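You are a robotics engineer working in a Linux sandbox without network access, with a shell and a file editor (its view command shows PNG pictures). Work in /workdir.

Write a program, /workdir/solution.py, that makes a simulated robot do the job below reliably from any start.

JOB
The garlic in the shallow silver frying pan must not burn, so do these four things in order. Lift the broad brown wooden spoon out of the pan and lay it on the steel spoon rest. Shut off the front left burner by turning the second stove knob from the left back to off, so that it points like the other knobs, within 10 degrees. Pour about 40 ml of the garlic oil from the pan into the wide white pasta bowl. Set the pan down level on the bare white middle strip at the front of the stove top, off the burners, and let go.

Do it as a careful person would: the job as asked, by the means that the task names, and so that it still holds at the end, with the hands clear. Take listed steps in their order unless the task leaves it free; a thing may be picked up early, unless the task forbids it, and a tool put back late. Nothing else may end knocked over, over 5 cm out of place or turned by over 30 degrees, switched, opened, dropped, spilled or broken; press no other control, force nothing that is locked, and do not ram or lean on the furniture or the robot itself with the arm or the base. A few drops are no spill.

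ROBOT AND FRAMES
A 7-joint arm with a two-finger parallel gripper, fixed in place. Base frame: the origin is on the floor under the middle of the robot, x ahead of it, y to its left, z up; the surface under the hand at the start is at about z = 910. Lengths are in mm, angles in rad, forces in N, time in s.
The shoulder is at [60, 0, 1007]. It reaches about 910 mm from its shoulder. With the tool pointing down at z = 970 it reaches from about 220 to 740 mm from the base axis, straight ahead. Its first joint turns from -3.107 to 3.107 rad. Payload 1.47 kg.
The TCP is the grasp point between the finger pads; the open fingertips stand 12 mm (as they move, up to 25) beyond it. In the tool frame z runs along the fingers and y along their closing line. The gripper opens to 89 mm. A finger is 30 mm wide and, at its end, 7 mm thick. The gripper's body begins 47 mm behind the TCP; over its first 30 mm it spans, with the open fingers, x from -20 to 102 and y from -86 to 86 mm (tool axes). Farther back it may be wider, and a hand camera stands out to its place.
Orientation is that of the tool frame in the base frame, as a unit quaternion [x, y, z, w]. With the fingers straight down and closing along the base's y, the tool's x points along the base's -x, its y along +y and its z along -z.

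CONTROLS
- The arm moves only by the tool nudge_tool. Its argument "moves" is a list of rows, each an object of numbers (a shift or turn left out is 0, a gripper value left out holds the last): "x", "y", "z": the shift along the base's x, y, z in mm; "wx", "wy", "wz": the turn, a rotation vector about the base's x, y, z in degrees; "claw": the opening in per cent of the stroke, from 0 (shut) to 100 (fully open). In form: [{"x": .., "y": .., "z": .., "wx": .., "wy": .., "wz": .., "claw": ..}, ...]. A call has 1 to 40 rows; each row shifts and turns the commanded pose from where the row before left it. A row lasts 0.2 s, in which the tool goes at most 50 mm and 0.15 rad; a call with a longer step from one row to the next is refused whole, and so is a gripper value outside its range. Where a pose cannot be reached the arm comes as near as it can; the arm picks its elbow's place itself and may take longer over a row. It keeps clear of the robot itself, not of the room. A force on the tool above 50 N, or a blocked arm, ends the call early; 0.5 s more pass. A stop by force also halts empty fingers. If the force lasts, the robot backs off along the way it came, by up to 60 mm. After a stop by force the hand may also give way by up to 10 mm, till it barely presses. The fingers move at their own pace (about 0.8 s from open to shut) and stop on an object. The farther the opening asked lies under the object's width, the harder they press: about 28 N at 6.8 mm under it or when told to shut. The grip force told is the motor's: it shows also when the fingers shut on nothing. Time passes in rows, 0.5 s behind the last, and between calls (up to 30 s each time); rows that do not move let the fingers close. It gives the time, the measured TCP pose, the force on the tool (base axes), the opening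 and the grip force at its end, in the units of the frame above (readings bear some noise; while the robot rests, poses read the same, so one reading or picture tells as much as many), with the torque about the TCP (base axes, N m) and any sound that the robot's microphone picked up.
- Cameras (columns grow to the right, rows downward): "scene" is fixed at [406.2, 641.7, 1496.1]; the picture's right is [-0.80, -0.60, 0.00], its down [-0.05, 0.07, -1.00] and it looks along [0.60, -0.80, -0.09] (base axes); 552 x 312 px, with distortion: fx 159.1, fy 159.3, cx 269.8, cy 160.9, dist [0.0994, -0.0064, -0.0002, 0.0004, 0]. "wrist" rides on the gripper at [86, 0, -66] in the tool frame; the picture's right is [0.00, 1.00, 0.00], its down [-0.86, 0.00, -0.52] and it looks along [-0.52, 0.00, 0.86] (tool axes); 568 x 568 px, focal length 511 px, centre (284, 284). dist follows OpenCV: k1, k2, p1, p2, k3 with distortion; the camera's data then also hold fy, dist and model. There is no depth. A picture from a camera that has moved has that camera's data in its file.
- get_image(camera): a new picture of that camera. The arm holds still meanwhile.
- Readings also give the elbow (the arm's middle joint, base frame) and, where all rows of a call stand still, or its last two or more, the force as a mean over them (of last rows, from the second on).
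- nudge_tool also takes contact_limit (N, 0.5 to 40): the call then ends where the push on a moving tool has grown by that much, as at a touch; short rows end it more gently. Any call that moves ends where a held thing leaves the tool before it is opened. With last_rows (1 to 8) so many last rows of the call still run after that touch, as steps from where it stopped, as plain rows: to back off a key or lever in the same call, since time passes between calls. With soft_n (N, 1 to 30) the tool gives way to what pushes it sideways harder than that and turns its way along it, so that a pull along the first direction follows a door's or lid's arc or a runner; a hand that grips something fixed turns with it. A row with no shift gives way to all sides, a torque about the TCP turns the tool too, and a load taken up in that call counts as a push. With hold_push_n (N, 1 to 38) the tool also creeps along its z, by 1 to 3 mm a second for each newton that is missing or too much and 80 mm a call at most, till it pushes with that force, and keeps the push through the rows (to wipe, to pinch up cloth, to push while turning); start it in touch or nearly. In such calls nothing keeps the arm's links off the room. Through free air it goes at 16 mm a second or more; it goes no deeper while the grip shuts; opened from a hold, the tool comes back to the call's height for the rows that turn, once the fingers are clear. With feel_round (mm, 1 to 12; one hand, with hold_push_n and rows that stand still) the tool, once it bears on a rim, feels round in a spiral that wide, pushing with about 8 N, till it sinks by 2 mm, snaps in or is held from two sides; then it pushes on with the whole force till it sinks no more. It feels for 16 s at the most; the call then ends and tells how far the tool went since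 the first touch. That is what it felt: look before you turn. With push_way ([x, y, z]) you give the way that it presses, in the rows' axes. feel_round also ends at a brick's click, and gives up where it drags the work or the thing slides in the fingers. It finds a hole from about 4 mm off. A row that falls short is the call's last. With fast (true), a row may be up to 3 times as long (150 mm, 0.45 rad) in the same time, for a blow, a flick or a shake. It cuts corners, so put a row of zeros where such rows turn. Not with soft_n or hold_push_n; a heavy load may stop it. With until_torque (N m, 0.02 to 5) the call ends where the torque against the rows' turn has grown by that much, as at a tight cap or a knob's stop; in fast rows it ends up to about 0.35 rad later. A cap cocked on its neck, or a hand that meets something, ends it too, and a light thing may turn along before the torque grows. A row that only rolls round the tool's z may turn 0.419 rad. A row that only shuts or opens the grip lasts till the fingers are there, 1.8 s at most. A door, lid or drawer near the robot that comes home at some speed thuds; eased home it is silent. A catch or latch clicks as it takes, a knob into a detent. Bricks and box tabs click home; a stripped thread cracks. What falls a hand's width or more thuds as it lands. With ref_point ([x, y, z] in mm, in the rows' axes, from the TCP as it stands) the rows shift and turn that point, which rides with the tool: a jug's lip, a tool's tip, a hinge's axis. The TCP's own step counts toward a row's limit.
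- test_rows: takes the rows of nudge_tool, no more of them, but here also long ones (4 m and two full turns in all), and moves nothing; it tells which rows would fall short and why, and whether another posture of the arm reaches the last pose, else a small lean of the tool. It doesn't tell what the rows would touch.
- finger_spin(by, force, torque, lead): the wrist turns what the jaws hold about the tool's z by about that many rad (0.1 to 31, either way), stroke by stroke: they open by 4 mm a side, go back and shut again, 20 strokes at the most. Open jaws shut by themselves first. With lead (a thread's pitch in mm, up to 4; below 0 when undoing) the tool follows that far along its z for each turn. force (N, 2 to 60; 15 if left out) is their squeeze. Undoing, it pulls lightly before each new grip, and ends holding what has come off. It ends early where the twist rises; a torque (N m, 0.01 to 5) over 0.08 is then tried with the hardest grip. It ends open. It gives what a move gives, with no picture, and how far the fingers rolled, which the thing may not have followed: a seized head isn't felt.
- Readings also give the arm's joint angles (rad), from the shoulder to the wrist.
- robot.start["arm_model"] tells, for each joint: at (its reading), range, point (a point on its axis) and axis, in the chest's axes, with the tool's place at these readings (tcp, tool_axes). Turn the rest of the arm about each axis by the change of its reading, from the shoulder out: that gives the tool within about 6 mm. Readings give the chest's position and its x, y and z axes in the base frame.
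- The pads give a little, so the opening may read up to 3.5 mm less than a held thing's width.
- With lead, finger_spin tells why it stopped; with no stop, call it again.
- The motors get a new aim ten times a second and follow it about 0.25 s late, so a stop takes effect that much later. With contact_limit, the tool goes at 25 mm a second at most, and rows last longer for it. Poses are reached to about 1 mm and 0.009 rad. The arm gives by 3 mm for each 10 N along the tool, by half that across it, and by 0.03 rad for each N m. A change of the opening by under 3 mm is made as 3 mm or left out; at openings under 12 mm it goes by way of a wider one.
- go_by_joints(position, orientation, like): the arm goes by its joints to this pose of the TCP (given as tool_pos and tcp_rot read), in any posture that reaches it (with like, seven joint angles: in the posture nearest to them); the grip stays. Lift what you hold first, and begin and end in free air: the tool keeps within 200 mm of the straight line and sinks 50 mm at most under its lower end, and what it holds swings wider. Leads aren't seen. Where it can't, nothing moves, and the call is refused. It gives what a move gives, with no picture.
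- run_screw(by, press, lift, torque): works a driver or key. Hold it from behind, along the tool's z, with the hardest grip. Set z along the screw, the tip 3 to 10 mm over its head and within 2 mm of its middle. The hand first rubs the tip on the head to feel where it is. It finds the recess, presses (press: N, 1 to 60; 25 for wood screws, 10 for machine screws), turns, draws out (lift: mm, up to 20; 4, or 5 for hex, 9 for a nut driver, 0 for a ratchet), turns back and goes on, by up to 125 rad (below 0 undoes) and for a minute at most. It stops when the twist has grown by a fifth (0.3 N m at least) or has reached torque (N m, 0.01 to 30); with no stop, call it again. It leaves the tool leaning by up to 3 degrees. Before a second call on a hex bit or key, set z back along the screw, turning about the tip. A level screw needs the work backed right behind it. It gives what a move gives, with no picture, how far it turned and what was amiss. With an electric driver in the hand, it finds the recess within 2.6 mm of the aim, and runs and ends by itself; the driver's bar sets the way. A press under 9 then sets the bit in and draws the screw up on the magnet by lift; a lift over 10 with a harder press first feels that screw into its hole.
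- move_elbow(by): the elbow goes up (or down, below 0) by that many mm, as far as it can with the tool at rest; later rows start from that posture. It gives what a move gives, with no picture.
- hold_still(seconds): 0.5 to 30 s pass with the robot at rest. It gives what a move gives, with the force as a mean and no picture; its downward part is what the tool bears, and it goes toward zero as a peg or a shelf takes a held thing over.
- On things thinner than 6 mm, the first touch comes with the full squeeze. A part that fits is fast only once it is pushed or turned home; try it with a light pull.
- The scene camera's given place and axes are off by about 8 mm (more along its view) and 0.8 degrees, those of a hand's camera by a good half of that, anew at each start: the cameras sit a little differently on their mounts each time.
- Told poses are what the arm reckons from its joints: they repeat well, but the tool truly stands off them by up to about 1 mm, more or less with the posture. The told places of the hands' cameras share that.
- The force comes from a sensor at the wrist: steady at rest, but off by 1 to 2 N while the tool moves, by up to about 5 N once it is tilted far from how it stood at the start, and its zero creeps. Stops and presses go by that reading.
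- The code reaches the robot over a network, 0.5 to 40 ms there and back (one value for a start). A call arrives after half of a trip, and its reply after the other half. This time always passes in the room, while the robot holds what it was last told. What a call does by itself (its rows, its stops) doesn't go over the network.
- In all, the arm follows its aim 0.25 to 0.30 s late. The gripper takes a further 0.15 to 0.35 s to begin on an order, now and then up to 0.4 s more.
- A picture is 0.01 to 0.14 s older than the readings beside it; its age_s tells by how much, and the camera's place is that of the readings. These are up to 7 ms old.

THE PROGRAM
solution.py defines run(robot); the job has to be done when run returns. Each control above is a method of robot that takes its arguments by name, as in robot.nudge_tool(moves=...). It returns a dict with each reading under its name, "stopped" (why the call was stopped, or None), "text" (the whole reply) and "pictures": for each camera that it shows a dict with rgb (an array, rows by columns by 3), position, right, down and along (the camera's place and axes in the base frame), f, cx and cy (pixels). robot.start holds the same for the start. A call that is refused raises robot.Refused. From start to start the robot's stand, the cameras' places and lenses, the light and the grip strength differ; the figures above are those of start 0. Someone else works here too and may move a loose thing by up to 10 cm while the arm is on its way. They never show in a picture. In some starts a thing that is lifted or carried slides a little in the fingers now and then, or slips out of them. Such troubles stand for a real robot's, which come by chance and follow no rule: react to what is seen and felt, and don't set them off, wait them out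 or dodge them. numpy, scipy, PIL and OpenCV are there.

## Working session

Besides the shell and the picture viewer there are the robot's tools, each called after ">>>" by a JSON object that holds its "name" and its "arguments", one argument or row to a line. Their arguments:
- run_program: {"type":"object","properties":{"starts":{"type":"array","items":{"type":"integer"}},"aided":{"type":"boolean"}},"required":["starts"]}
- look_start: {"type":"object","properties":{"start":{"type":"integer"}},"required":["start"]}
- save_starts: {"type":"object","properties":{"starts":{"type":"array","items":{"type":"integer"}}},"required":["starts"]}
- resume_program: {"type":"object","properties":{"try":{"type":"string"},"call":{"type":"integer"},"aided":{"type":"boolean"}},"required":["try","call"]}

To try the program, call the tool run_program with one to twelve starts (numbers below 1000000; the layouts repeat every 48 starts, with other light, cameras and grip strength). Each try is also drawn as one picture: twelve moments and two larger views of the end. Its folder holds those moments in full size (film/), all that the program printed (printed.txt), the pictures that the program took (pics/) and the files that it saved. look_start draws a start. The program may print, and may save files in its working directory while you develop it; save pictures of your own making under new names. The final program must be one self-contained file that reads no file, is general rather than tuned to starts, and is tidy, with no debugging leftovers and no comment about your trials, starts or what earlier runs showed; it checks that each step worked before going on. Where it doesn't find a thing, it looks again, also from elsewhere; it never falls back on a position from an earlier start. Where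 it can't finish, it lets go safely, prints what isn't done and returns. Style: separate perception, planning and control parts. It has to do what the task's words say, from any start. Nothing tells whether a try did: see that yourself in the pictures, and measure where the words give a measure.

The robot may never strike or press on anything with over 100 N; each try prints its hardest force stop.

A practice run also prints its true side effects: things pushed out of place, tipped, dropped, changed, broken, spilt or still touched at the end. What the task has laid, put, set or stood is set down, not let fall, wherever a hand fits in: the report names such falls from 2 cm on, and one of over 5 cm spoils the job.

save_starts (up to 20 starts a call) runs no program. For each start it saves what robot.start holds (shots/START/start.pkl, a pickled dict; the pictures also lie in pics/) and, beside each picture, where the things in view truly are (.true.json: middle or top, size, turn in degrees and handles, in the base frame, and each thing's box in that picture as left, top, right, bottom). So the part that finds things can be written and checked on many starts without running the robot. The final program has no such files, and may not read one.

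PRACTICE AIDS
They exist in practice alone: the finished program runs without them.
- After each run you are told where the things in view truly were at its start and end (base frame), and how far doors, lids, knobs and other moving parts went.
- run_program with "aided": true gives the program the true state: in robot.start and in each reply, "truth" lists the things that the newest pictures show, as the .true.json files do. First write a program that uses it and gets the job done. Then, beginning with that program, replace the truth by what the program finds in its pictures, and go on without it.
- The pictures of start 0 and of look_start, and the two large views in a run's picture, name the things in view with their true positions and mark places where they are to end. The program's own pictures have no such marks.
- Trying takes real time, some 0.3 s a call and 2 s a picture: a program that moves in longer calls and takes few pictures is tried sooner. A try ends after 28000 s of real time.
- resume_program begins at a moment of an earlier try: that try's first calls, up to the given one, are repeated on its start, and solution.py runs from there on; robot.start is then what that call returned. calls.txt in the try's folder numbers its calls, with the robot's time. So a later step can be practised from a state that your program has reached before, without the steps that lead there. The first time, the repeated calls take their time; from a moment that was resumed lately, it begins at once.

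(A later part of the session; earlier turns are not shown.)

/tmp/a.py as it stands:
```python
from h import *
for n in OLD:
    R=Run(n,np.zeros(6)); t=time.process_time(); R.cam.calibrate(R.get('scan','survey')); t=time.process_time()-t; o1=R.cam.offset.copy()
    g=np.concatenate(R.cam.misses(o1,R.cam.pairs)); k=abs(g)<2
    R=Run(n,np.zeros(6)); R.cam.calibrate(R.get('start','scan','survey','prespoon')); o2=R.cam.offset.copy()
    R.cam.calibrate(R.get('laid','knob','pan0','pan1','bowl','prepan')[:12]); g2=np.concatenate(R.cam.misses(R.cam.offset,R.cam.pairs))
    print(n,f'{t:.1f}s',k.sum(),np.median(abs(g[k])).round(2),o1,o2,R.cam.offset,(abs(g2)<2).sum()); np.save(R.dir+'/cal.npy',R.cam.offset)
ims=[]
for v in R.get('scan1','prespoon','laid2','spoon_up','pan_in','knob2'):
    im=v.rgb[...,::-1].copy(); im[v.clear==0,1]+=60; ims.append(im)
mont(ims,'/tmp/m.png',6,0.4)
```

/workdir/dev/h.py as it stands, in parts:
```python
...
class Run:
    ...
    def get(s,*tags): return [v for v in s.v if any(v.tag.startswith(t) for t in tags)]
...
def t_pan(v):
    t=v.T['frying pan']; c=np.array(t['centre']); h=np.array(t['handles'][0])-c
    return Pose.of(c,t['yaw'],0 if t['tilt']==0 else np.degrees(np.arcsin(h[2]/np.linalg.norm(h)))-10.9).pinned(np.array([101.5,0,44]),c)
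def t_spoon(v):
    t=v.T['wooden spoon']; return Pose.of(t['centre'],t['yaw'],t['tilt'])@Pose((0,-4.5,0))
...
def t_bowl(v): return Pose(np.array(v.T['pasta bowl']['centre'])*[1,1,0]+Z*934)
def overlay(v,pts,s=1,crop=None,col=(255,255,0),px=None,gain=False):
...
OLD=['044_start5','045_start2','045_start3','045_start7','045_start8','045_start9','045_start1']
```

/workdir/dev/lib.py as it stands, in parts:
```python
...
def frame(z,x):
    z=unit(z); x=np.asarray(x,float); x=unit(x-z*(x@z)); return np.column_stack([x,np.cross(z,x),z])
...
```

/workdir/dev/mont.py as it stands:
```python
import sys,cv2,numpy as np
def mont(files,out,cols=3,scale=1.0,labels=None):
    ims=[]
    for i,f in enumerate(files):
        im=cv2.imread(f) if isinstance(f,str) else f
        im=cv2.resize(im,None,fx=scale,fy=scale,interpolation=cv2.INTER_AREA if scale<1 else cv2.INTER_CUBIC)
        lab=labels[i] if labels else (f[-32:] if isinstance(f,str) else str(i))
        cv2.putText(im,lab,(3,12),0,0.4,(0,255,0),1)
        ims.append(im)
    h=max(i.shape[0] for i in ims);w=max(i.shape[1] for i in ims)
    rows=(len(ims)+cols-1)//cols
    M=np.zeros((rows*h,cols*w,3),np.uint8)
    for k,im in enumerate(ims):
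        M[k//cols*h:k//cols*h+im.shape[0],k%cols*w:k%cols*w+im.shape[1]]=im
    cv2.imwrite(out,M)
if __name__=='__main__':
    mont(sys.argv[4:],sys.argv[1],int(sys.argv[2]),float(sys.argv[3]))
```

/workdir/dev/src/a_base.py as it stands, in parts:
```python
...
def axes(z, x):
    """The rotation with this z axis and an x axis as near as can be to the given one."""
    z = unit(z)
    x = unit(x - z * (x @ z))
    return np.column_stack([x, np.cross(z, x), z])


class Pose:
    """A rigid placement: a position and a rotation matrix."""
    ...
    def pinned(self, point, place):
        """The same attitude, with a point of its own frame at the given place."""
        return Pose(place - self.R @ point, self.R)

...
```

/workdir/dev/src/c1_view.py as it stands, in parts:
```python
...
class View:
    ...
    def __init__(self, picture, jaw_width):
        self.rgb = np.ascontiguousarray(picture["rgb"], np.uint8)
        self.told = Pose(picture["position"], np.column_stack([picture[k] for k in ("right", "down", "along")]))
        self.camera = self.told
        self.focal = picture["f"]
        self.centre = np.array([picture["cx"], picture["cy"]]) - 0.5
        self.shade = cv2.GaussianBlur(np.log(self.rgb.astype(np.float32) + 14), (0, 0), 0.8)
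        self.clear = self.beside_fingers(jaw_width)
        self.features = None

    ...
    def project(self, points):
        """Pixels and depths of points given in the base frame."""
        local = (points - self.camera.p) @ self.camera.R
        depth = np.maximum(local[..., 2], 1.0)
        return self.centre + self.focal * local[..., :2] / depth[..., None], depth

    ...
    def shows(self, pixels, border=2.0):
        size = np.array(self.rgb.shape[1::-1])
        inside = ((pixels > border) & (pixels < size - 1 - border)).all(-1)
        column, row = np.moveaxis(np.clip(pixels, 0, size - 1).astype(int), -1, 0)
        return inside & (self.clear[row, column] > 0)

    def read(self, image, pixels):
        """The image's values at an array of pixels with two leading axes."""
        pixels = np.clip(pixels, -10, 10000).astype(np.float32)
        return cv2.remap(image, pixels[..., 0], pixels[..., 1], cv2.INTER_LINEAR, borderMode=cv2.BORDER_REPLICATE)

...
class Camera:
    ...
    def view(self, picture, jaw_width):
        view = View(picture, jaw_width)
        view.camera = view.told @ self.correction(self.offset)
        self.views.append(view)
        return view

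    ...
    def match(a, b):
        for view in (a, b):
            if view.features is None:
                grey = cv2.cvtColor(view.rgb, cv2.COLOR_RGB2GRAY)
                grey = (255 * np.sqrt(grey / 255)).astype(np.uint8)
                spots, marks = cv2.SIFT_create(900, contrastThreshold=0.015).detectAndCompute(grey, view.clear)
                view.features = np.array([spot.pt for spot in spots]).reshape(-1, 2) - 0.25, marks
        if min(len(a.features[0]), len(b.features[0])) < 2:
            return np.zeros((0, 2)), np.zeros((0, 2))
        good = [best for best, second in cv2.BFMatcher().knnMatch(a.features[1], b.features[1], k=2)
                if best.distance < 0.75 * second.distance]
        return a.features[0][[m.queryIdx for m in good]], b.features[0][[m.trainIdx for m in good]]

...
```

View /tmp/m.png

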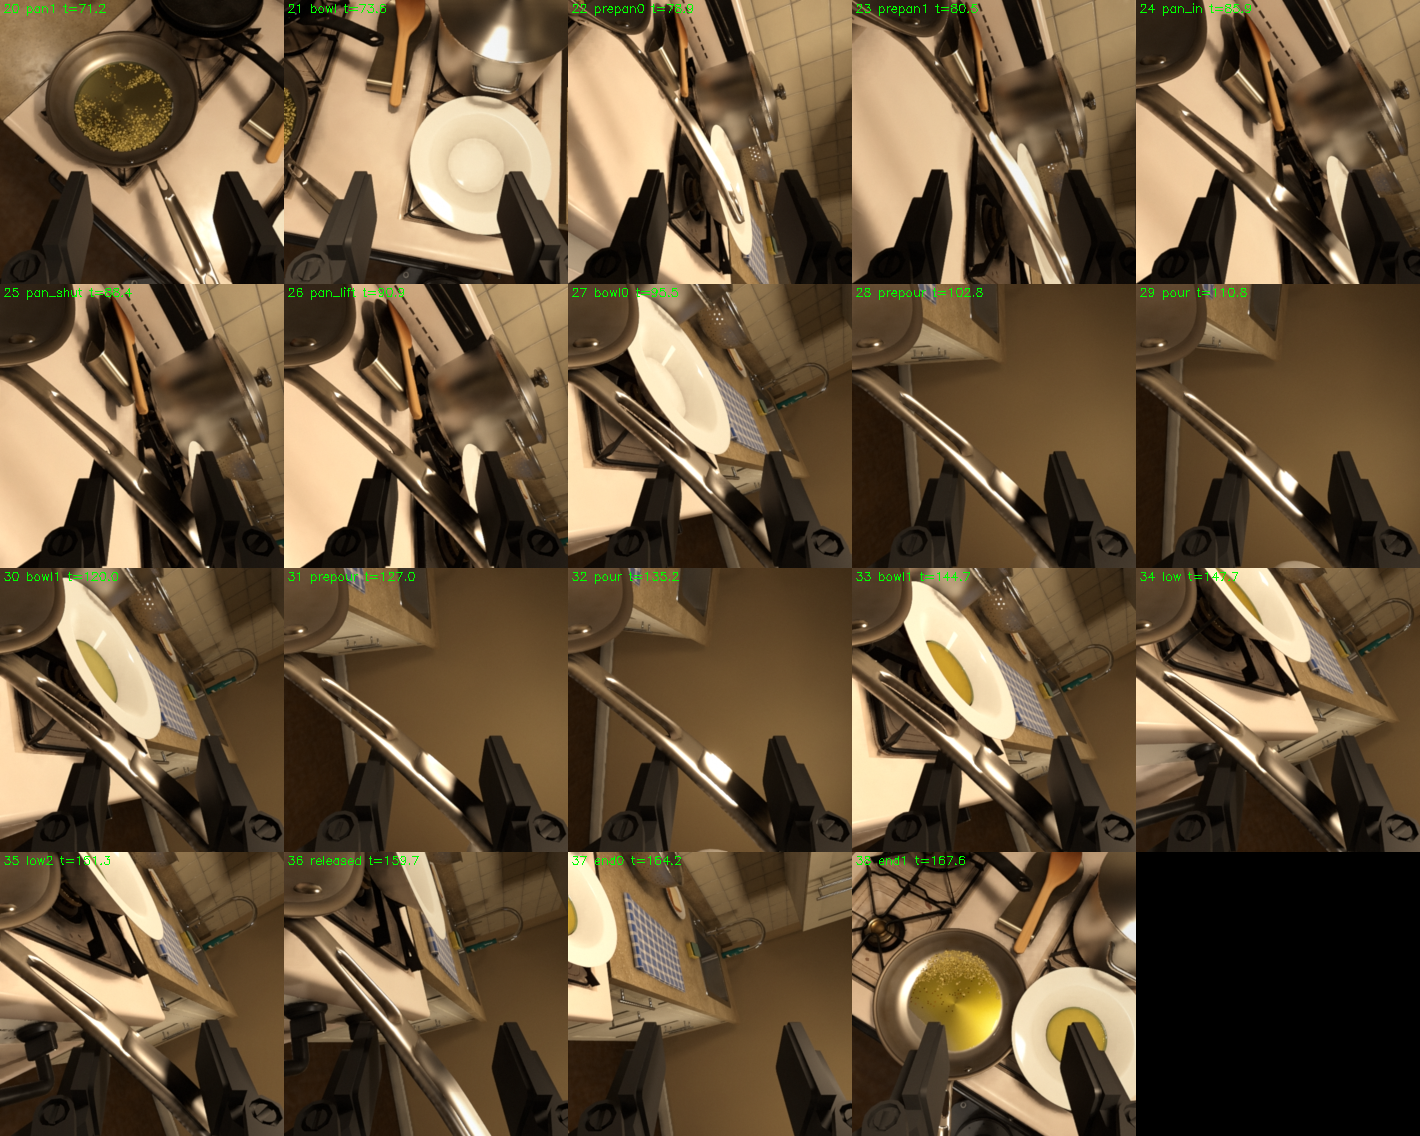

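```bash
cd /workdir/dev; cp /tmp/a.py x.py; python3 x.py
```

```text
044_start5 1.2s 808 0.19 [-7.1  3.5 -1.9 -3.8  5.7  1. ] [-7.3  1.5 -4.4 -6.3  6.8  3.9] [-6.2  3.1 -3.4 -5.   3.1  1.7] 1986
045_start2 1.2s 936 0.22 [  4.  -10.1 -10.5  -1.9   0.7  -1.6] [ 4.7 -7.1 -7.6  1.9 -0.8 -3.6] [ 4.8 -7.  -6.5  1.4 -1.5 -3.4] 2185
045_start3 1.1s 887 0.14 [ 0.5  0.4  2.2 -1.2  0.6 -0.7] [ 0.6 -0.4  1.3 -2.3  0.2 -0.9] [-0.7 -0.6  0.4 -2.   2.1 -1. ] 2060
045_start7 1.2s 594 0.17 [-4.7  2.7  3.6 -6.  -6.  -1.6] [-4.9  3.1  4.1 -5.6 -5.8 -2.2] [-4.4  2.8  4.6 -6.3 -6.7 -2.3] 1590
045_start8 1.2s 955 0.23 [-1.3 -2.5 -1.5  9.5  0.  -3.7] [-1.8 -3.4 -3.   8.4  0.8 -3.6] [-2.3 -3.7 -2.7  7.6  1.2 -4.1] 1885
045_start9 1.1s 1183 0.14 [-2.5  0.8  2.1 -0.8 -0.3 -3. ] [-1.8  0.3  2.1 -1.6 -1.4 -2.2] [-0.5 -0.   3.  -2.  -2.8 -1.8] 2411
045_start1 1.1s 720 0.13 [-0.8  2.2  4.1 12.1 12.5  0.6] [-0.1  0.6  1.8 10.1 11.1  0.1] [ 0.3 -0.1  1.9  9.1 10.2 -0.4] 1414
```

```bash
cd /workdir/dev; cat > x.py <<'E'
from h import *
def white(v):
    s=v.shade; b=s.mean(-1); ok=(v.rgb.max(-1)<250)&(v.clear>0); th=np.percentile(b[ok],80); return np.median(s[ok&(b>th)],0)
ims=[]
for n in OLD:
    R=Run(n)
    for tag in ('survey3','laid2'):
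        v=R.get(tag)[0]; w=white(v); S=t_spoon(v); P=t_pan(v)
        def col(pts):
            px,_=v.project(np.array(pts,float)); c=v.read(v.shade,px[None])[0]-w
            return ' '.join(f'({x[0]-x[1]:.2f} {x[1]-x[2]:.2f} {x[1]:.1f})' for x in c)
        print(n[-6:],tag,f'w {w[0]-w[1]:.2f} {w[1]-w[2]:.2f} {w[1]:.1f} spoon',col(S([[-140,5,0],[-110,5,0],[-40,0,0],[100,0,0]])),'pan',col(P([[-50,-30,7],[50,-50,7],[0,-115,25]])) if tag!='laid2' else '')
    for tag in ('scan1',):
        v=R.get(tag)[0]; c=v.shade-white(v); a=c[...,0]-c[...,1]; b=c[...,1]-c[...,2]
        ims.append(np.clip(np.dstack([128+c[...,1]*0,100+b*200,100+a*400]),0,255).astype(np.uint8))
mont(ims[:4],'/tmp/m.png',4,0.6)
E
python3 x.py
```

```text
start5 survey3 w 0.16 0.22 5.3 spoon (0.47 0.55 -1.5) (0.43 0.50 -1.0) (0.25 0.41 -0.5) (0.18 0.36 -0.2) pan (0.05 0.50 -0.9) (0.09 0.71 -1.0) (0.07 0.13 -1.2)
start5 laid2 w 0.18 0.24 5.2 spoon (0.45 0.52 -1.2) (0.41 0.48 -0.8) (0.22 0.38 -0.2) (0.15 0.34 -0.1) pan 
start2 survey3 w 0.13 0.19 5.3 spoon (0.51 0.55 -1.4) (0.45 0.58 -1.0) (0.26 0.41 -0.5) (0.18 0.36 -0.2) pan (0.06 0.51 -1.0) (0.12 0.90 -1.1) (0.10 0.14 -1.3)
start2 laid2 w 0.12 0.19 5.4 spoon (0.50 0.57 -1.3) (0.44 0.56 -0.9) (0.23 0.40 -0.4) (0.17 0.35 -0.2) pan 
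start3 survey3 w 0.08 0.17 5.5 spoon (0.57 0.60 -1.4) (0.54 0.62 -1.0) (0.31 0.49 -0.4) (0.15 0.31 -0.2) pan (0.16 0.58 -1.1) (0.21 0.85 -1.0) (0.18 0.21 -1.2)
start3 laid2 w 0.13 0.20 5.4 spoon (0.53 0.56 -1.3) (0.47 0.54 -0.9) (0.25 0.43 -0.3) (0.16 0.33 -0.2) pan 
start7 survey3 w 0.23 0.29 5.2 spoon (0.45 0.52 -1.2) (0.38 0.51 -0.7) (0.20 0.40 -0.2) (0.09 0.27 0.0) pan (0.03 0.52 -0.8) (0.05 0.64 -0.7) (0.05 0.09 -1.0)
start7 laid2 w 0.15 0.22 5.4 spoon (0.57 0.57 -1.4) (0.47 0.59 -0.9) (0.25 0.41 -0.3) (0.16 0.33 -0.2) pan 
start8 survey3 w 0.12 0.24 5.3 spoon (0.43 0.51 -1.5) (0.42 0.46 -1.1) (0.26 0.40 -0.5) (0.17 0.35 -0.2) pan (0.04 0.45 -1.0) (0.12 0.69 -1.3) (0.06 0.08 -1.2)
start8 laid2 w 0.12 0.25 5.4 spoon (0.42 0.54 -1.4) (0.42 0.47 -0.9) (0.23 0.38 -0.3) (0.16 0.33 -0.1) pan 
start9 survey3 w 0.16 0.23 5.3 spoon (0.47 0.57 -1.4) (0.41 0.56 -0.9) (0.21 0.43 -0.3) (0.11 0.31 -0.0) pan (0.04 0.51 -0.9) (0.04 0.67 -0.6) (0.05 0.14 -1.1)
start9 laid2 w 0.14 0.24 5.4 spoon (0.46 0.54 -1.4) (0.42 0.54 -0.8) (0.20 0.40 -0.2) (0.07 0.29 -0.0) pan 
start1 survey3 w 0.25 0.32 5.1 spoon (0.43 0.49 -1.1) (0.39 0.48 -0.6) (0.18 0.35 -0.1) (0.05 0.21 0.2) pan (0.01 0.45 -0.7) (0.03 0.75 -0.5) (0.05 0.07 -0.8)
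start1 laid2 w 0.21 0.26 5.3 spoon (0.47 0.54 -1.4) (0.41 0.56 -0.8) (0.19 0.40 -0.2) (0.09 0.28 -0.0) pan 
```

View /tmp/m.png

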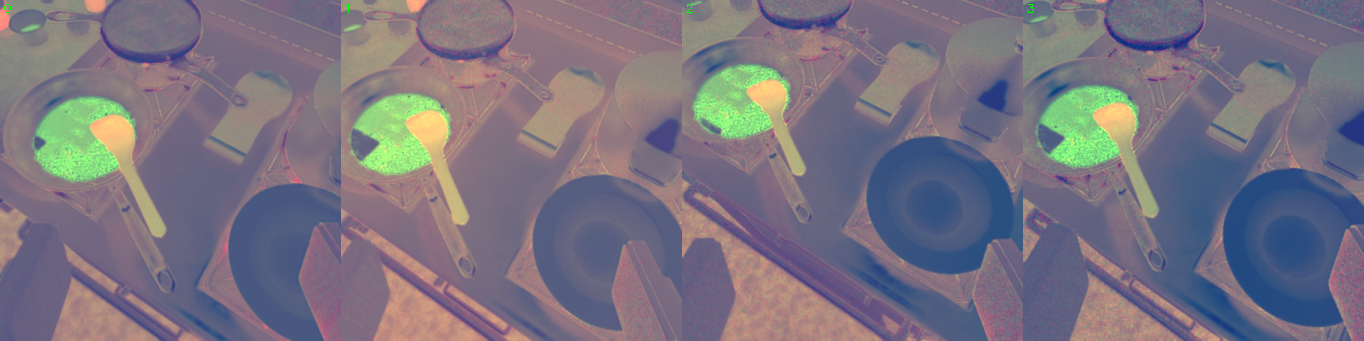

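```bash
cd /workdir/dev/src; cat > c2_fit.py <<'E'
# ======================================================================== perception: outlines

class Outline:
    """Points along a thing's edges, in its own frame. Seen from above, the outside is to their right."""

    def __init__(self, points, tangents, roundness, contrast):
        self.points, self.tangents, self.roundness, self.contrast = points, tangents, roundness, contrast

    @staticmethod
    def along(corners, spacing=5.0, roundness=0.0, contrast=0):
        """roundness is the edge's radius; contrast is 1 if the outside is lighter, -1 if darker, 0 if either."""
        corners = np.asarray(corners, float)
        marks = np.r_[0, np.cumsum(np.linalg.norm(np.diff(corners, axis=0), axis=1))]
        stops = np.linspace(0, marks[-1], max(2, round(marks[-1] / spacing) + 1))
        path = np.column_stack([np.interp(stops, marks, column) for column in corners.T])
        steps = np.diff(path, axis=0)
        same = np.ones(len(steps))
        return Outline((path[1:] + path[:-1]) / 2, steps / np.linalg.norm(steps, axis=1)[:, None],
                       roundness * same, contrast * same)

    @staticmethod
    def ring(radius, height, spacing=6.0, start=0.0, end=360.0, squash=1.0, **edge):
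        count = round(np.radians(end - start) * radius / spacing)
        angles = np.radians(start + (np.arange(count) + 0.5) * (end - start) / count)
        cos, sin, same = np.cos(angles), np.sin(angles), np.ones(count)
        return Outline(np.column_stack([radius * cos, radius * squash * sin, height * same]),
                       np.column_stack([-sin, cos, 0 * same]),
                       edge.get("roundness", 0.0) * same, edge.get("contrast", 0) * same)

    @staticmethod
    def band(stations, **edge):
        """Both sides of a long shape, from rows of x, right y, left y and z with growing x."""
        x, right, left, z = np.asarray(stations, float).T
        return (Outline.along(np.column_stack([x, right, z]), **edge)
                + Outline.along(np.column_stack([x, left, z])[::-1], **edge))

    def __add__(self, other):
        return Outline(*(np.concatenate(both) for both in zip(vars(self).values(), vars(other).values())))

    def mirrored(self):
        return Outline(self.points * [1, -1, 1], self.tangents * [-1, 1, -1], self.roundness, self.contrast)

    def seen_from(self, view, pose):
        """Where the edge points should show, their outward directions there, and their depths."""
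        pixels, depth = view.project(pose(self.points))
        ahead = view.project(pose(self.points + self.tangents))[0] - pixels
        outward = ahead[:, ::-1] * [-1, 1] / (np.linalg.norm(ahead, axis=1)[:, None] + 1e-9)
        return pixels + outward * (self.roundness * view.focal / depth)[:, None], outward, depth


def nearest_edges(view, pixels, outward, contrast, reach):
    """How far outward of each pixel the likeliest edge lies, and how strong it is."""
    steps = np.arange(-reach - 1.5, reach + 1.6, 0.5)
    profile = view.read(view.shade, pixels[:, None] + steps[:, None] * outward[:, None])
    slope = profile[:, 4:] - profile[:, :-4]
    strength = np.linalg.norm(slope, axis=2) * (slope.sum(2) * contrast[:, None] >= 0)
    before, here, after = strength[:, :-2], strength[:, 1:-1], strength[:, 2:]
    steps = steps[3:-3]
    merit = ((here >= before) & (here > after)) * np.tanh(here / 0.5) * np.exp(-(steps / reach) ** 2)
    best = np.arange(len(pixels)), merit.argmax(1)
    between = (before[best] - after[best]) / np.minimum(before[best] - 2 * here[best] + after[best], -1e-6)
    return steps[best[1]] + 0.25 * np.clip(between, -1, 1), here[best] * (merit[best] > 0)


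def edge_gaps(view, outline, pose, reach):
    """For the visible points: pixels to their edges, weights, and how a small move of the thing changes them."""
    pixels, outward, depth = outline.seen_from(view, pose)
    shown = view.shows(pixels) & (depth > 30)
    if not shown.any():
        return np.zeros(0), np.zeros(0), np.zeros((0, 6))
    pixels, outward, depth = pixels[shown], outward[shown], depth[shown]
    gaps, strength = nearest_edges(view, pixels, outward, outline.contrast[shown], reach)
    slant = (outward * (pixels - view.centre)).sum(1) / view.focal
    push = np.column_stack([outward, -slant]) * (view.focal / depth)[:, None] @ view.camera.R.T @ pose.R
    return gaps, np.clip((strength - 0.04) / 0.08, 0, 1), np.hstack([push, np.cross(outline.points[shown], push)])


def support(views, outline, pose, slack=1.5):
    """The share of the outline's visible points that lie on edges, and how many are visible."""
    gaps, weights, _ = (np.concatenate(part) for part in zip(*(edge_gaps(v, outline, pose, 2 * slack) for v in views)))
    return float(((np.abs(gaps) < slack) * weights).sum() / max(len(gaps), 20)), len(gaps)


def fit(views, outline, pose, freedom, reaches=(8, 5, 3, 2), pivot=np.zeros(3)):
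    """Move the pose till the outline lies on edges. freedom: how far it may be off along and about its axes."""
    freedom = np.r_[freedom[:3], np.radians(freedom[3:])]
    moved = np.zeros(6)
    for reach in reaches:
        gaps, weights, effect = (np.concatenate(part) for part in
                                 zip(*(edge_gaps(view, outline, pose, reach) for view in views)))
        effect[:, 3:] -= np.cross(pivot, effect[:, :3])
        effect *= freedom
        step = np.zeros(6)
        for scale in reach * np.array([0.6, 0.4, 0.3, 0.25, 0.25]):
            trust = weights / (1 + ((gaps - effect @ step) / scale) ** 2) ** 2 / 6
            step = np.linalg.solve(effect.T * trust @ effect + np.eye(6), effect.T @ (trust * gaps) - moved)
        moved += step
        step *= freedom
        pose = pose @ Pose(R=Rotation.from_rotvec(step[3:]).as_matrix()).pinned(pivot, pivot + step[:3])
    return pose


E
cd ..; cat > shape.py <<'E'
from h import *
def freeform(items,pts,tan,rho,reach=(5,3,2),sig=(3,3),fixrho=False,smooth=0.5,contrast=0):
    "items: (view,pose). per point offsets outward and up, common roundness"
    pts=pts.copy(); N=len(pts); out=np.cross(tan,Z); out/=np.linalg.norm(out,axis=1)[:,None]; up=np.cross(out,tan); tot=np.zeros((N,2))
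    for r in reach:
        O=Outline(pts,tan,np.full(N,rho),np.full(N,contrast)); I=[];G=[];W=[];A=[]
        for v,p in items:
            px,n,d=O.seen_from(v,p); sh=v.shows(px)&(d>30)
            g,w,e=edge_gaps(v,O,p,r)
            if not len(g): continue
            I.append(np.where(sh)[0]); G.append(g); W.append(w); A.append(np.c_[(e[:,:3]*out[sh]).sum(1),(e[:,:3]*up[sh]).sum(1),v.focal/d[sh]])
        I,G,W,A=map(np.concatenate,(I,G,W,A)); x=np.zeros(2*N+1)
        import scipy.sparse as sp
        k=np.arange(len(I)); J=sp.csr_matrix((A.T.ravel(),(np.r_[k,k,k],np.r_[I,I+N,np.full(len(I),2*N)])),shape=(len(I),2*N+1))
        D=np.diff(np.eye(N),2,axis=0); P=np.zeros((2*N+1,)*2); P[:N,:N]=np.eye(N)/sig[0]**2+D.T@D/smooth**2; P[N:-1,N:-1]=np.eye(N)/sig[1]**2+4*D.T@D/smooth**2; P[-1,-1]=1e6 if fixrho else 0.1
        x0=np.r_[tot[:,0],tot[:,1],0]
        for sc in r*np.array([.6,.4,.3,.25,.25,.25]):
            t=W/(1+((G-J@x)/sc)**2)**2; x=np.linalg.solve((J.T@sp.diags(t)@J).toarray()+P,J.T@(t*G)-P@x0)
        pts+=out*x[:N,None]+up*x[N:-1,None]; rho+=x[-1]; tot+=np.c_[x[:N],x[N:-1]]
    res=G-J@x
    return pts,rho,np.mean((abs(res)<1)*W)
E
cat > x.py <<'E'
from shape import *
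Rs=[Run(n) for n in OLD]
pickle.dump(0,open('/tmp/z','wb'))
rim=Outline.ring(133.3,44,roundness=2,start=10,end=350); brim=Outline.ring(113.5,43.5,squash=113/115,roundness=1.5)
it=[];ib=[]
for R in Rs:
    for tags in (('scan','survey'),('pan0','pan1','bowl')):
        vs=[v for v in R.get(*tags) if v.tag not in('bowl0','bowl1')]; v=vs[-1]; P0=t_pan(v); B0=t_bowl(v)
        P=fit(vs,rim,P0,(5,5,5,1,1,0)); B=fit(vs,brim,B0,(5,5,5,1,1,0))
        print(R.name,tags[0],P.p-P0.p,P.R[:2,2]*57.3,np.round(support(vs,rim,P),2),B.p-B0.p,B.R[:2,2]*57.3,np.round(support(vs,brim,B),2))
        it+=[(v,P) for v in vs]; ib+=[(v,B) for v in vs]
for O,I,rho in ((rim,it,2),(brim,ib,1.5)):
    p,r,s=freeform(I,O.points,O.tangents,rho); print(r,s); print((np.hypot(p[:,0],p[:,1])+r)[::6]); print(p[::6,2]+r)
E
python3 x.py
```

```text
044_start5 scan [ 0.4 -1.9  2.7] [-0.3  0.1] [  0.8 557. ] [ 0.8 -0.3  3.1] [0.2 0.5] [  0.5 320. ]
044_start5 pan0 [-0.9 -1.9  0.4] [1.7 0.2] [  0.8 282. ] [ 1.  -1.2  2.1] [0.1 0.1] [ 0.6 95. ]
045_start2 scan [ 2.3 -1.3  0.5] [1.  0.4] [  0.7 542. ] [ 1.6 -1.6  8.7] [0.1 1. ] [  0.7 349. ]
045_start2 pan0 [ 1.7 -2.4 -0.2] [0.8 0.1] [  0.8 293. ] [ 0.9 -1.8  2.4] [ 0.1 -0. ] [  0.5 110. ]
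045_start3 scan [-1.9 -1.5  1.5] [1.6 0. ] [  0.8 581. ] [-1.  -2.4  3.9] [0.1 0.7] [  0.7 271. ]
045_start3 pan0 [-1.4 -1.6  0.8] [1.4 0.4] [  0.9 295. ] [-1.9  1.9  4.9] [0.1 0.2] [  0.6 101. ]
045_start7 scan [ 1.3 -1.2  1. ] [-0.1  0. ] [  0.9 491. ] [ 1.9 -2.4  2.1] [0.2 0.3] [  0.7 249. ]
045_start7 pan0 [ 0.7 -1.5 -1. ] [ 1.8 -0.1] [  0.8 297. ] [0.6 1.1 3.6] [0.1 0.2] [  0.6 101. ]
045_start8 scan [-1.9 -1.3  2. ] [ 0.1 -0.2] [  0.9 545. ] [-1.  -0.3  3.7] [-0.1  1.3] [  0.9 370. ]
045_start8 pan0 [-2.4 -1.6  1.5] [ 0. -0.] [  0.9 296. ] [-2.2  1.5  4.4] [0.  0.2] [ 0.6 99. ]
045_start9 scan [-0.4  0.5  1.3] [-0.1 -0.1] [  0.9 635. ] [ 0.6 -0.3  2. ] [0.  0.4] [  0.8 269. ]
045_start9 pan0 [-0.4  0.3  0.9] [-0.1  0. ] [  0.8 295. ] [-0.5  2.4  4. ] [0.1 0.3] [  0.6 101. ]
045_start1 scan [-0.3  2.3  3.3] [-0.1 -0.1] [  0.9 635. ] [1.1 1.1 3.3] [-0.3  0.4] [  0.8 225. ]
045_start1 pan0 [0.1 1.1 0.6] [ 1.9 -0.1] [  0.9 320. ] [0.3 3.5 4.3] [0.1 0.3] [  0.6 101. ]
1.9777891803789784 0.7658608
[134.7 135.2 135.1 135.2 135.2 135.3 135.4 135.6 135.3 135.2 134.4 134.9 135.1 134.8 134.9 135.  135.2 135.4 135.2 135.2 135.4 135.6]
[45.9 45.8 46.2 46.1 46.3 46.4 46.1 45.9 46.1 46.  46.4 46.2 46.2 46.4 46.4 46.3 46.3 45.7 45.9 46.2 46.3 46.4]
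1.6701022575661448 0.65470415
[114.8 114.8 114.3 113.6 113.4 113.2 113.7 114.3 115.2 115.2 114.9 114.3 114.1 113.9 114.  114.5 114.5 114.3 114.7 114.7]
[45.1 45.3 44.8 44.6 44.5 44.3 44.3 44.8 45.3 45.6 45.2 44.8 44.9 45.  44.6 44.2 44.6 44.7 44.5 44.6]
```

```bash
cd /workdir/dev; python3 - <<'E'
s=open('src/c2_fit.py').read()
s=s.replace('''    profile = view.read(view.shade, pixels''','''    profile = view.read(view.smooth, pixels''')
s=s.replace('''    merit = ((here >= before) & (here > after)) * np.tanh(here / 0.5) * np.exp(-(steps / reach) ** 2)
''','''    relative = here / (profile[:, 3:-3].mean(2) + 20)
    merit = ((here >= before) & (here > after)) * np.tanh(relative / 0.5) * np.exp(-(steps / reach) ** 2)
''').replace("here[best] * (merit[best] > 0)","relative[best] * (merit[best] > 0)")
open('src/c2_fit.py','w').write(s)
s=open('src/c1_view.py').read()
s=s.replace('''        self.shade = cv2.GaussianBlur(np.log(self.rgb.astype(np.float32) + 14), (0, 0), 0.8)
''','''        self.smooth = cv2.GaussianBlur(self.rgb.astype(np.float32), (0, 0), 0.8)
        self.shade = np.log(self.smooth + 14)
''')
open('src/c1_view.py','w').write(s)
E
cat > x.py <<'E'
from shape import *
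Rs=[Run(n) for n in OLD]
c=np.array([(15,51,12.5),(15,44.4,12.5),(-15,44.4,12.5),(-15,44.4,-8)])
F=Outline.along(c,1.5,contrast=1); F=F+F.mirrored(); ims=[]
for R in Rs[:4]:
    vs=R.get('scan','survey'); v=vs[0]; v.rgb=np.max([x.rgb for x in vs],0)
    ims.append(overlay(v,[v.tool(F.points)],2,(0,350,568,568),gain=True))
mont(ims,'/tmp/m.png',1,0.8)
E
python3 x.py
```

```text
(no output)
```

View /tmp/m.png

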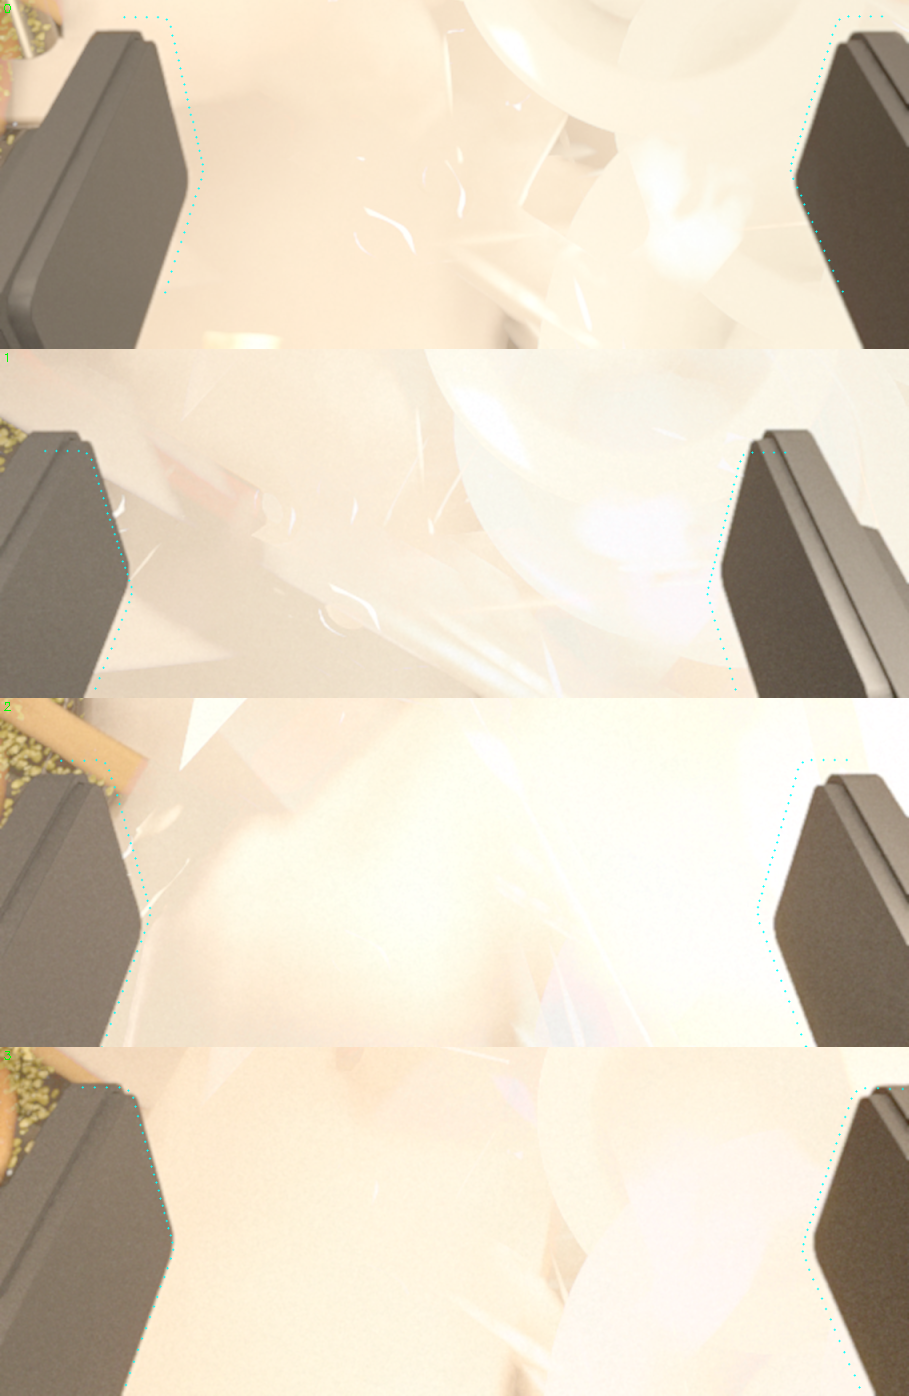

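```bash
cd /workdir; ls; ls dev dev/src; wc -l dev/src/*; cat dev/src/a_base.py dev/src/b_shapes.py
```

```text
dev
pics
runs
shots
solution.py
start0
dev:
__pycache__
aided1.py
ba.py
collect.py
exp2.py
exp3.py
exp4.py
exp5.py
exp_grip.py
geo.py
h.py
kin.py
lib.py
m1.py
m2.py
m3.py
m4.py
mont.py
rec.py
shape.py
src
t1.py
t2.py
t3.py
t4.py
t5.py
tab.py
x.py

dev/src:
a_base.py
b_shapes.py
c1_view.py
c2_fit.py
d_plan.py
e_arm.py
  104 dev/src/a_base.py
   23 dev/src/b_shapes.py
  122 dev/src/c1_view.py
  103 dev/src/c2_fit.py
   82 dev/src/d_plan.py
   98 dev/src/e_arm.py
  532 total
"""Take the spoon out of the pan, shut off the burner, pour 40 ml of oil, set the pan down.

Parts: geometry, the shapes of the things, perception, planning, control, the job.
Lengths are in mm and angles in degrees unless a name says otherwise.
"""
import itertools

import cv2
import numpy as np
from scipy.ndimage import map_coordinates
from scipy.optimize import least_squares
from scipy.spatial.transform import Rotation


class Trouble(Exception):
    """A step cannot be finished."""


# ======================================================================== geometry

X, Y, Z = np.eye(3)


def unit(v):
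    return np.asarray(v, float) / np.linalg.norm(v)


def heading(yaw, rise=0.0):
    yaw, rise = np.radians([yaw, rise])
    return np.array([np.cos(yaw) * np.cos(rise), np.sin(yaw) * np.cos(rise), np.sin(rise)])


def wrapped(angle):
    return (angle + 180.0) % 360.0 - 180.0


def spin(axis, angle):
    return Rotation.from_rotvec(unit(axis) * np.radians(angle)).as_matrix()


def axes(z, x):
    """The rotation with this z axis and an x axis as near as can be to the given one."""
    z = unit(z)
    x = unit(x - z * (x @ z))
    return np.column_stack([x, np.cross(z, x), z])


class Pose:
    """A rigid placement: a position and a rotation matrix."""

    def __init__(self, p=(0, 0, 0), R=np.eye(3)):
        self.p = np.array(p, float)
        self.R = np.array(R, float)

    @staticmethod
    def of(p, yaw=0.0, pitch=0.0, roll=0.0):
        """x points along yaw and rises by pitch; roll lifts the y side."""
        return Pose(p, spin(Z, yaw) @ spin(Y, -pitch) @ spin(X, roll))

    def __matmul__(self, other):
        return Pose(self(other.p), self.R @ other.R)

    def __call__(self, points):
        return np.asarray(points, float) @ self.R.T + self.p

    def inverse(self):
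        return Pose(-self.R.T @ self.p, self.R.T)

    def shifted(self, by):
        return Pose(self.p + by, self.R)

    def turned(self, axis, angle, about=None):
        about = self.p if about is None else about
        R = spin(axis, angle)
        return Pose(about + R @ (self.p - about), R @ self.R)

    def pinned(self, point, place):
        """The same attitude, with a point of its own frame at the given place."""
        return Pose(place - self.R @ point, self.R)

    def step_to(self, other):
        """Shift and rotation vector (degrees) that lead to the other pose."""
        return other.p - self.p, Rotation.from_matrix(other.R @ self.R.T).as_rotvec(degrees=True)

    def gap_to(self, other):
        return tuple(np.linalg.norm(part) for part in self.step_to(other))

    def towards(self, other, share):
        shift, turn = self.step_to(other)
        return Pose(self.p + share * shift, Rotation.from_rotvec(share * turn, degrees=True).as_matrix() @ self.R)

    @property
    def yaw(self):
        return np.degrees(np.arctan2(self.R[1, 0], self.R[0, 0]))

    @property
    def pitch(self):
        return np.degrees(np.arcsin(np.clip(self.R[2, 0], -1, 1)))

    @property
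    def lean(self):
        return np.degrees(np.arccos(np.clip(self.R[2, 2], -1, 1)))


# ======================================================================== the robot and the things

WANTED_ML = 40.0
SURFACE_Z = 914.0

JAW_STROKE = 89.0
FINGER_CORNER = np.array([-15.0, 0.0, 24.5])
CAMERA_MOUNT = Pose((87, 0, -67), axes(np.array([-0.517, 0, 0.856]), Y))

GRATE_HEIGHT = 20.0
BOWL_HEIGHT = 45.0
PAN_LIP = np.array([-135.0, 0.0, 46.0])
PAN_GRIP_AT = np.array([213.0, 0.0, 65.0])
PAN_GRIP_ROLL = 32.4
SPOON_TIP = np.array([-152.5, 0.0, 0.0])
SPOON_GRIP_SLANT = 34.0
REST_DISH_AT = 205.0
KNOB_GRIP_OUT = 9.0
POUR_YAW = 12.0
POUR_TILTS = np.array([26.0, 32.5, 33.9, 35.6, 37.6, 39.8, 41.0, 45.6, 55.0])
POUR_KEPT = np.array([125.0, 77.0, 66.0, 56.0, 46.0, 33.0, 26.0, 13.0, 0.0])
```

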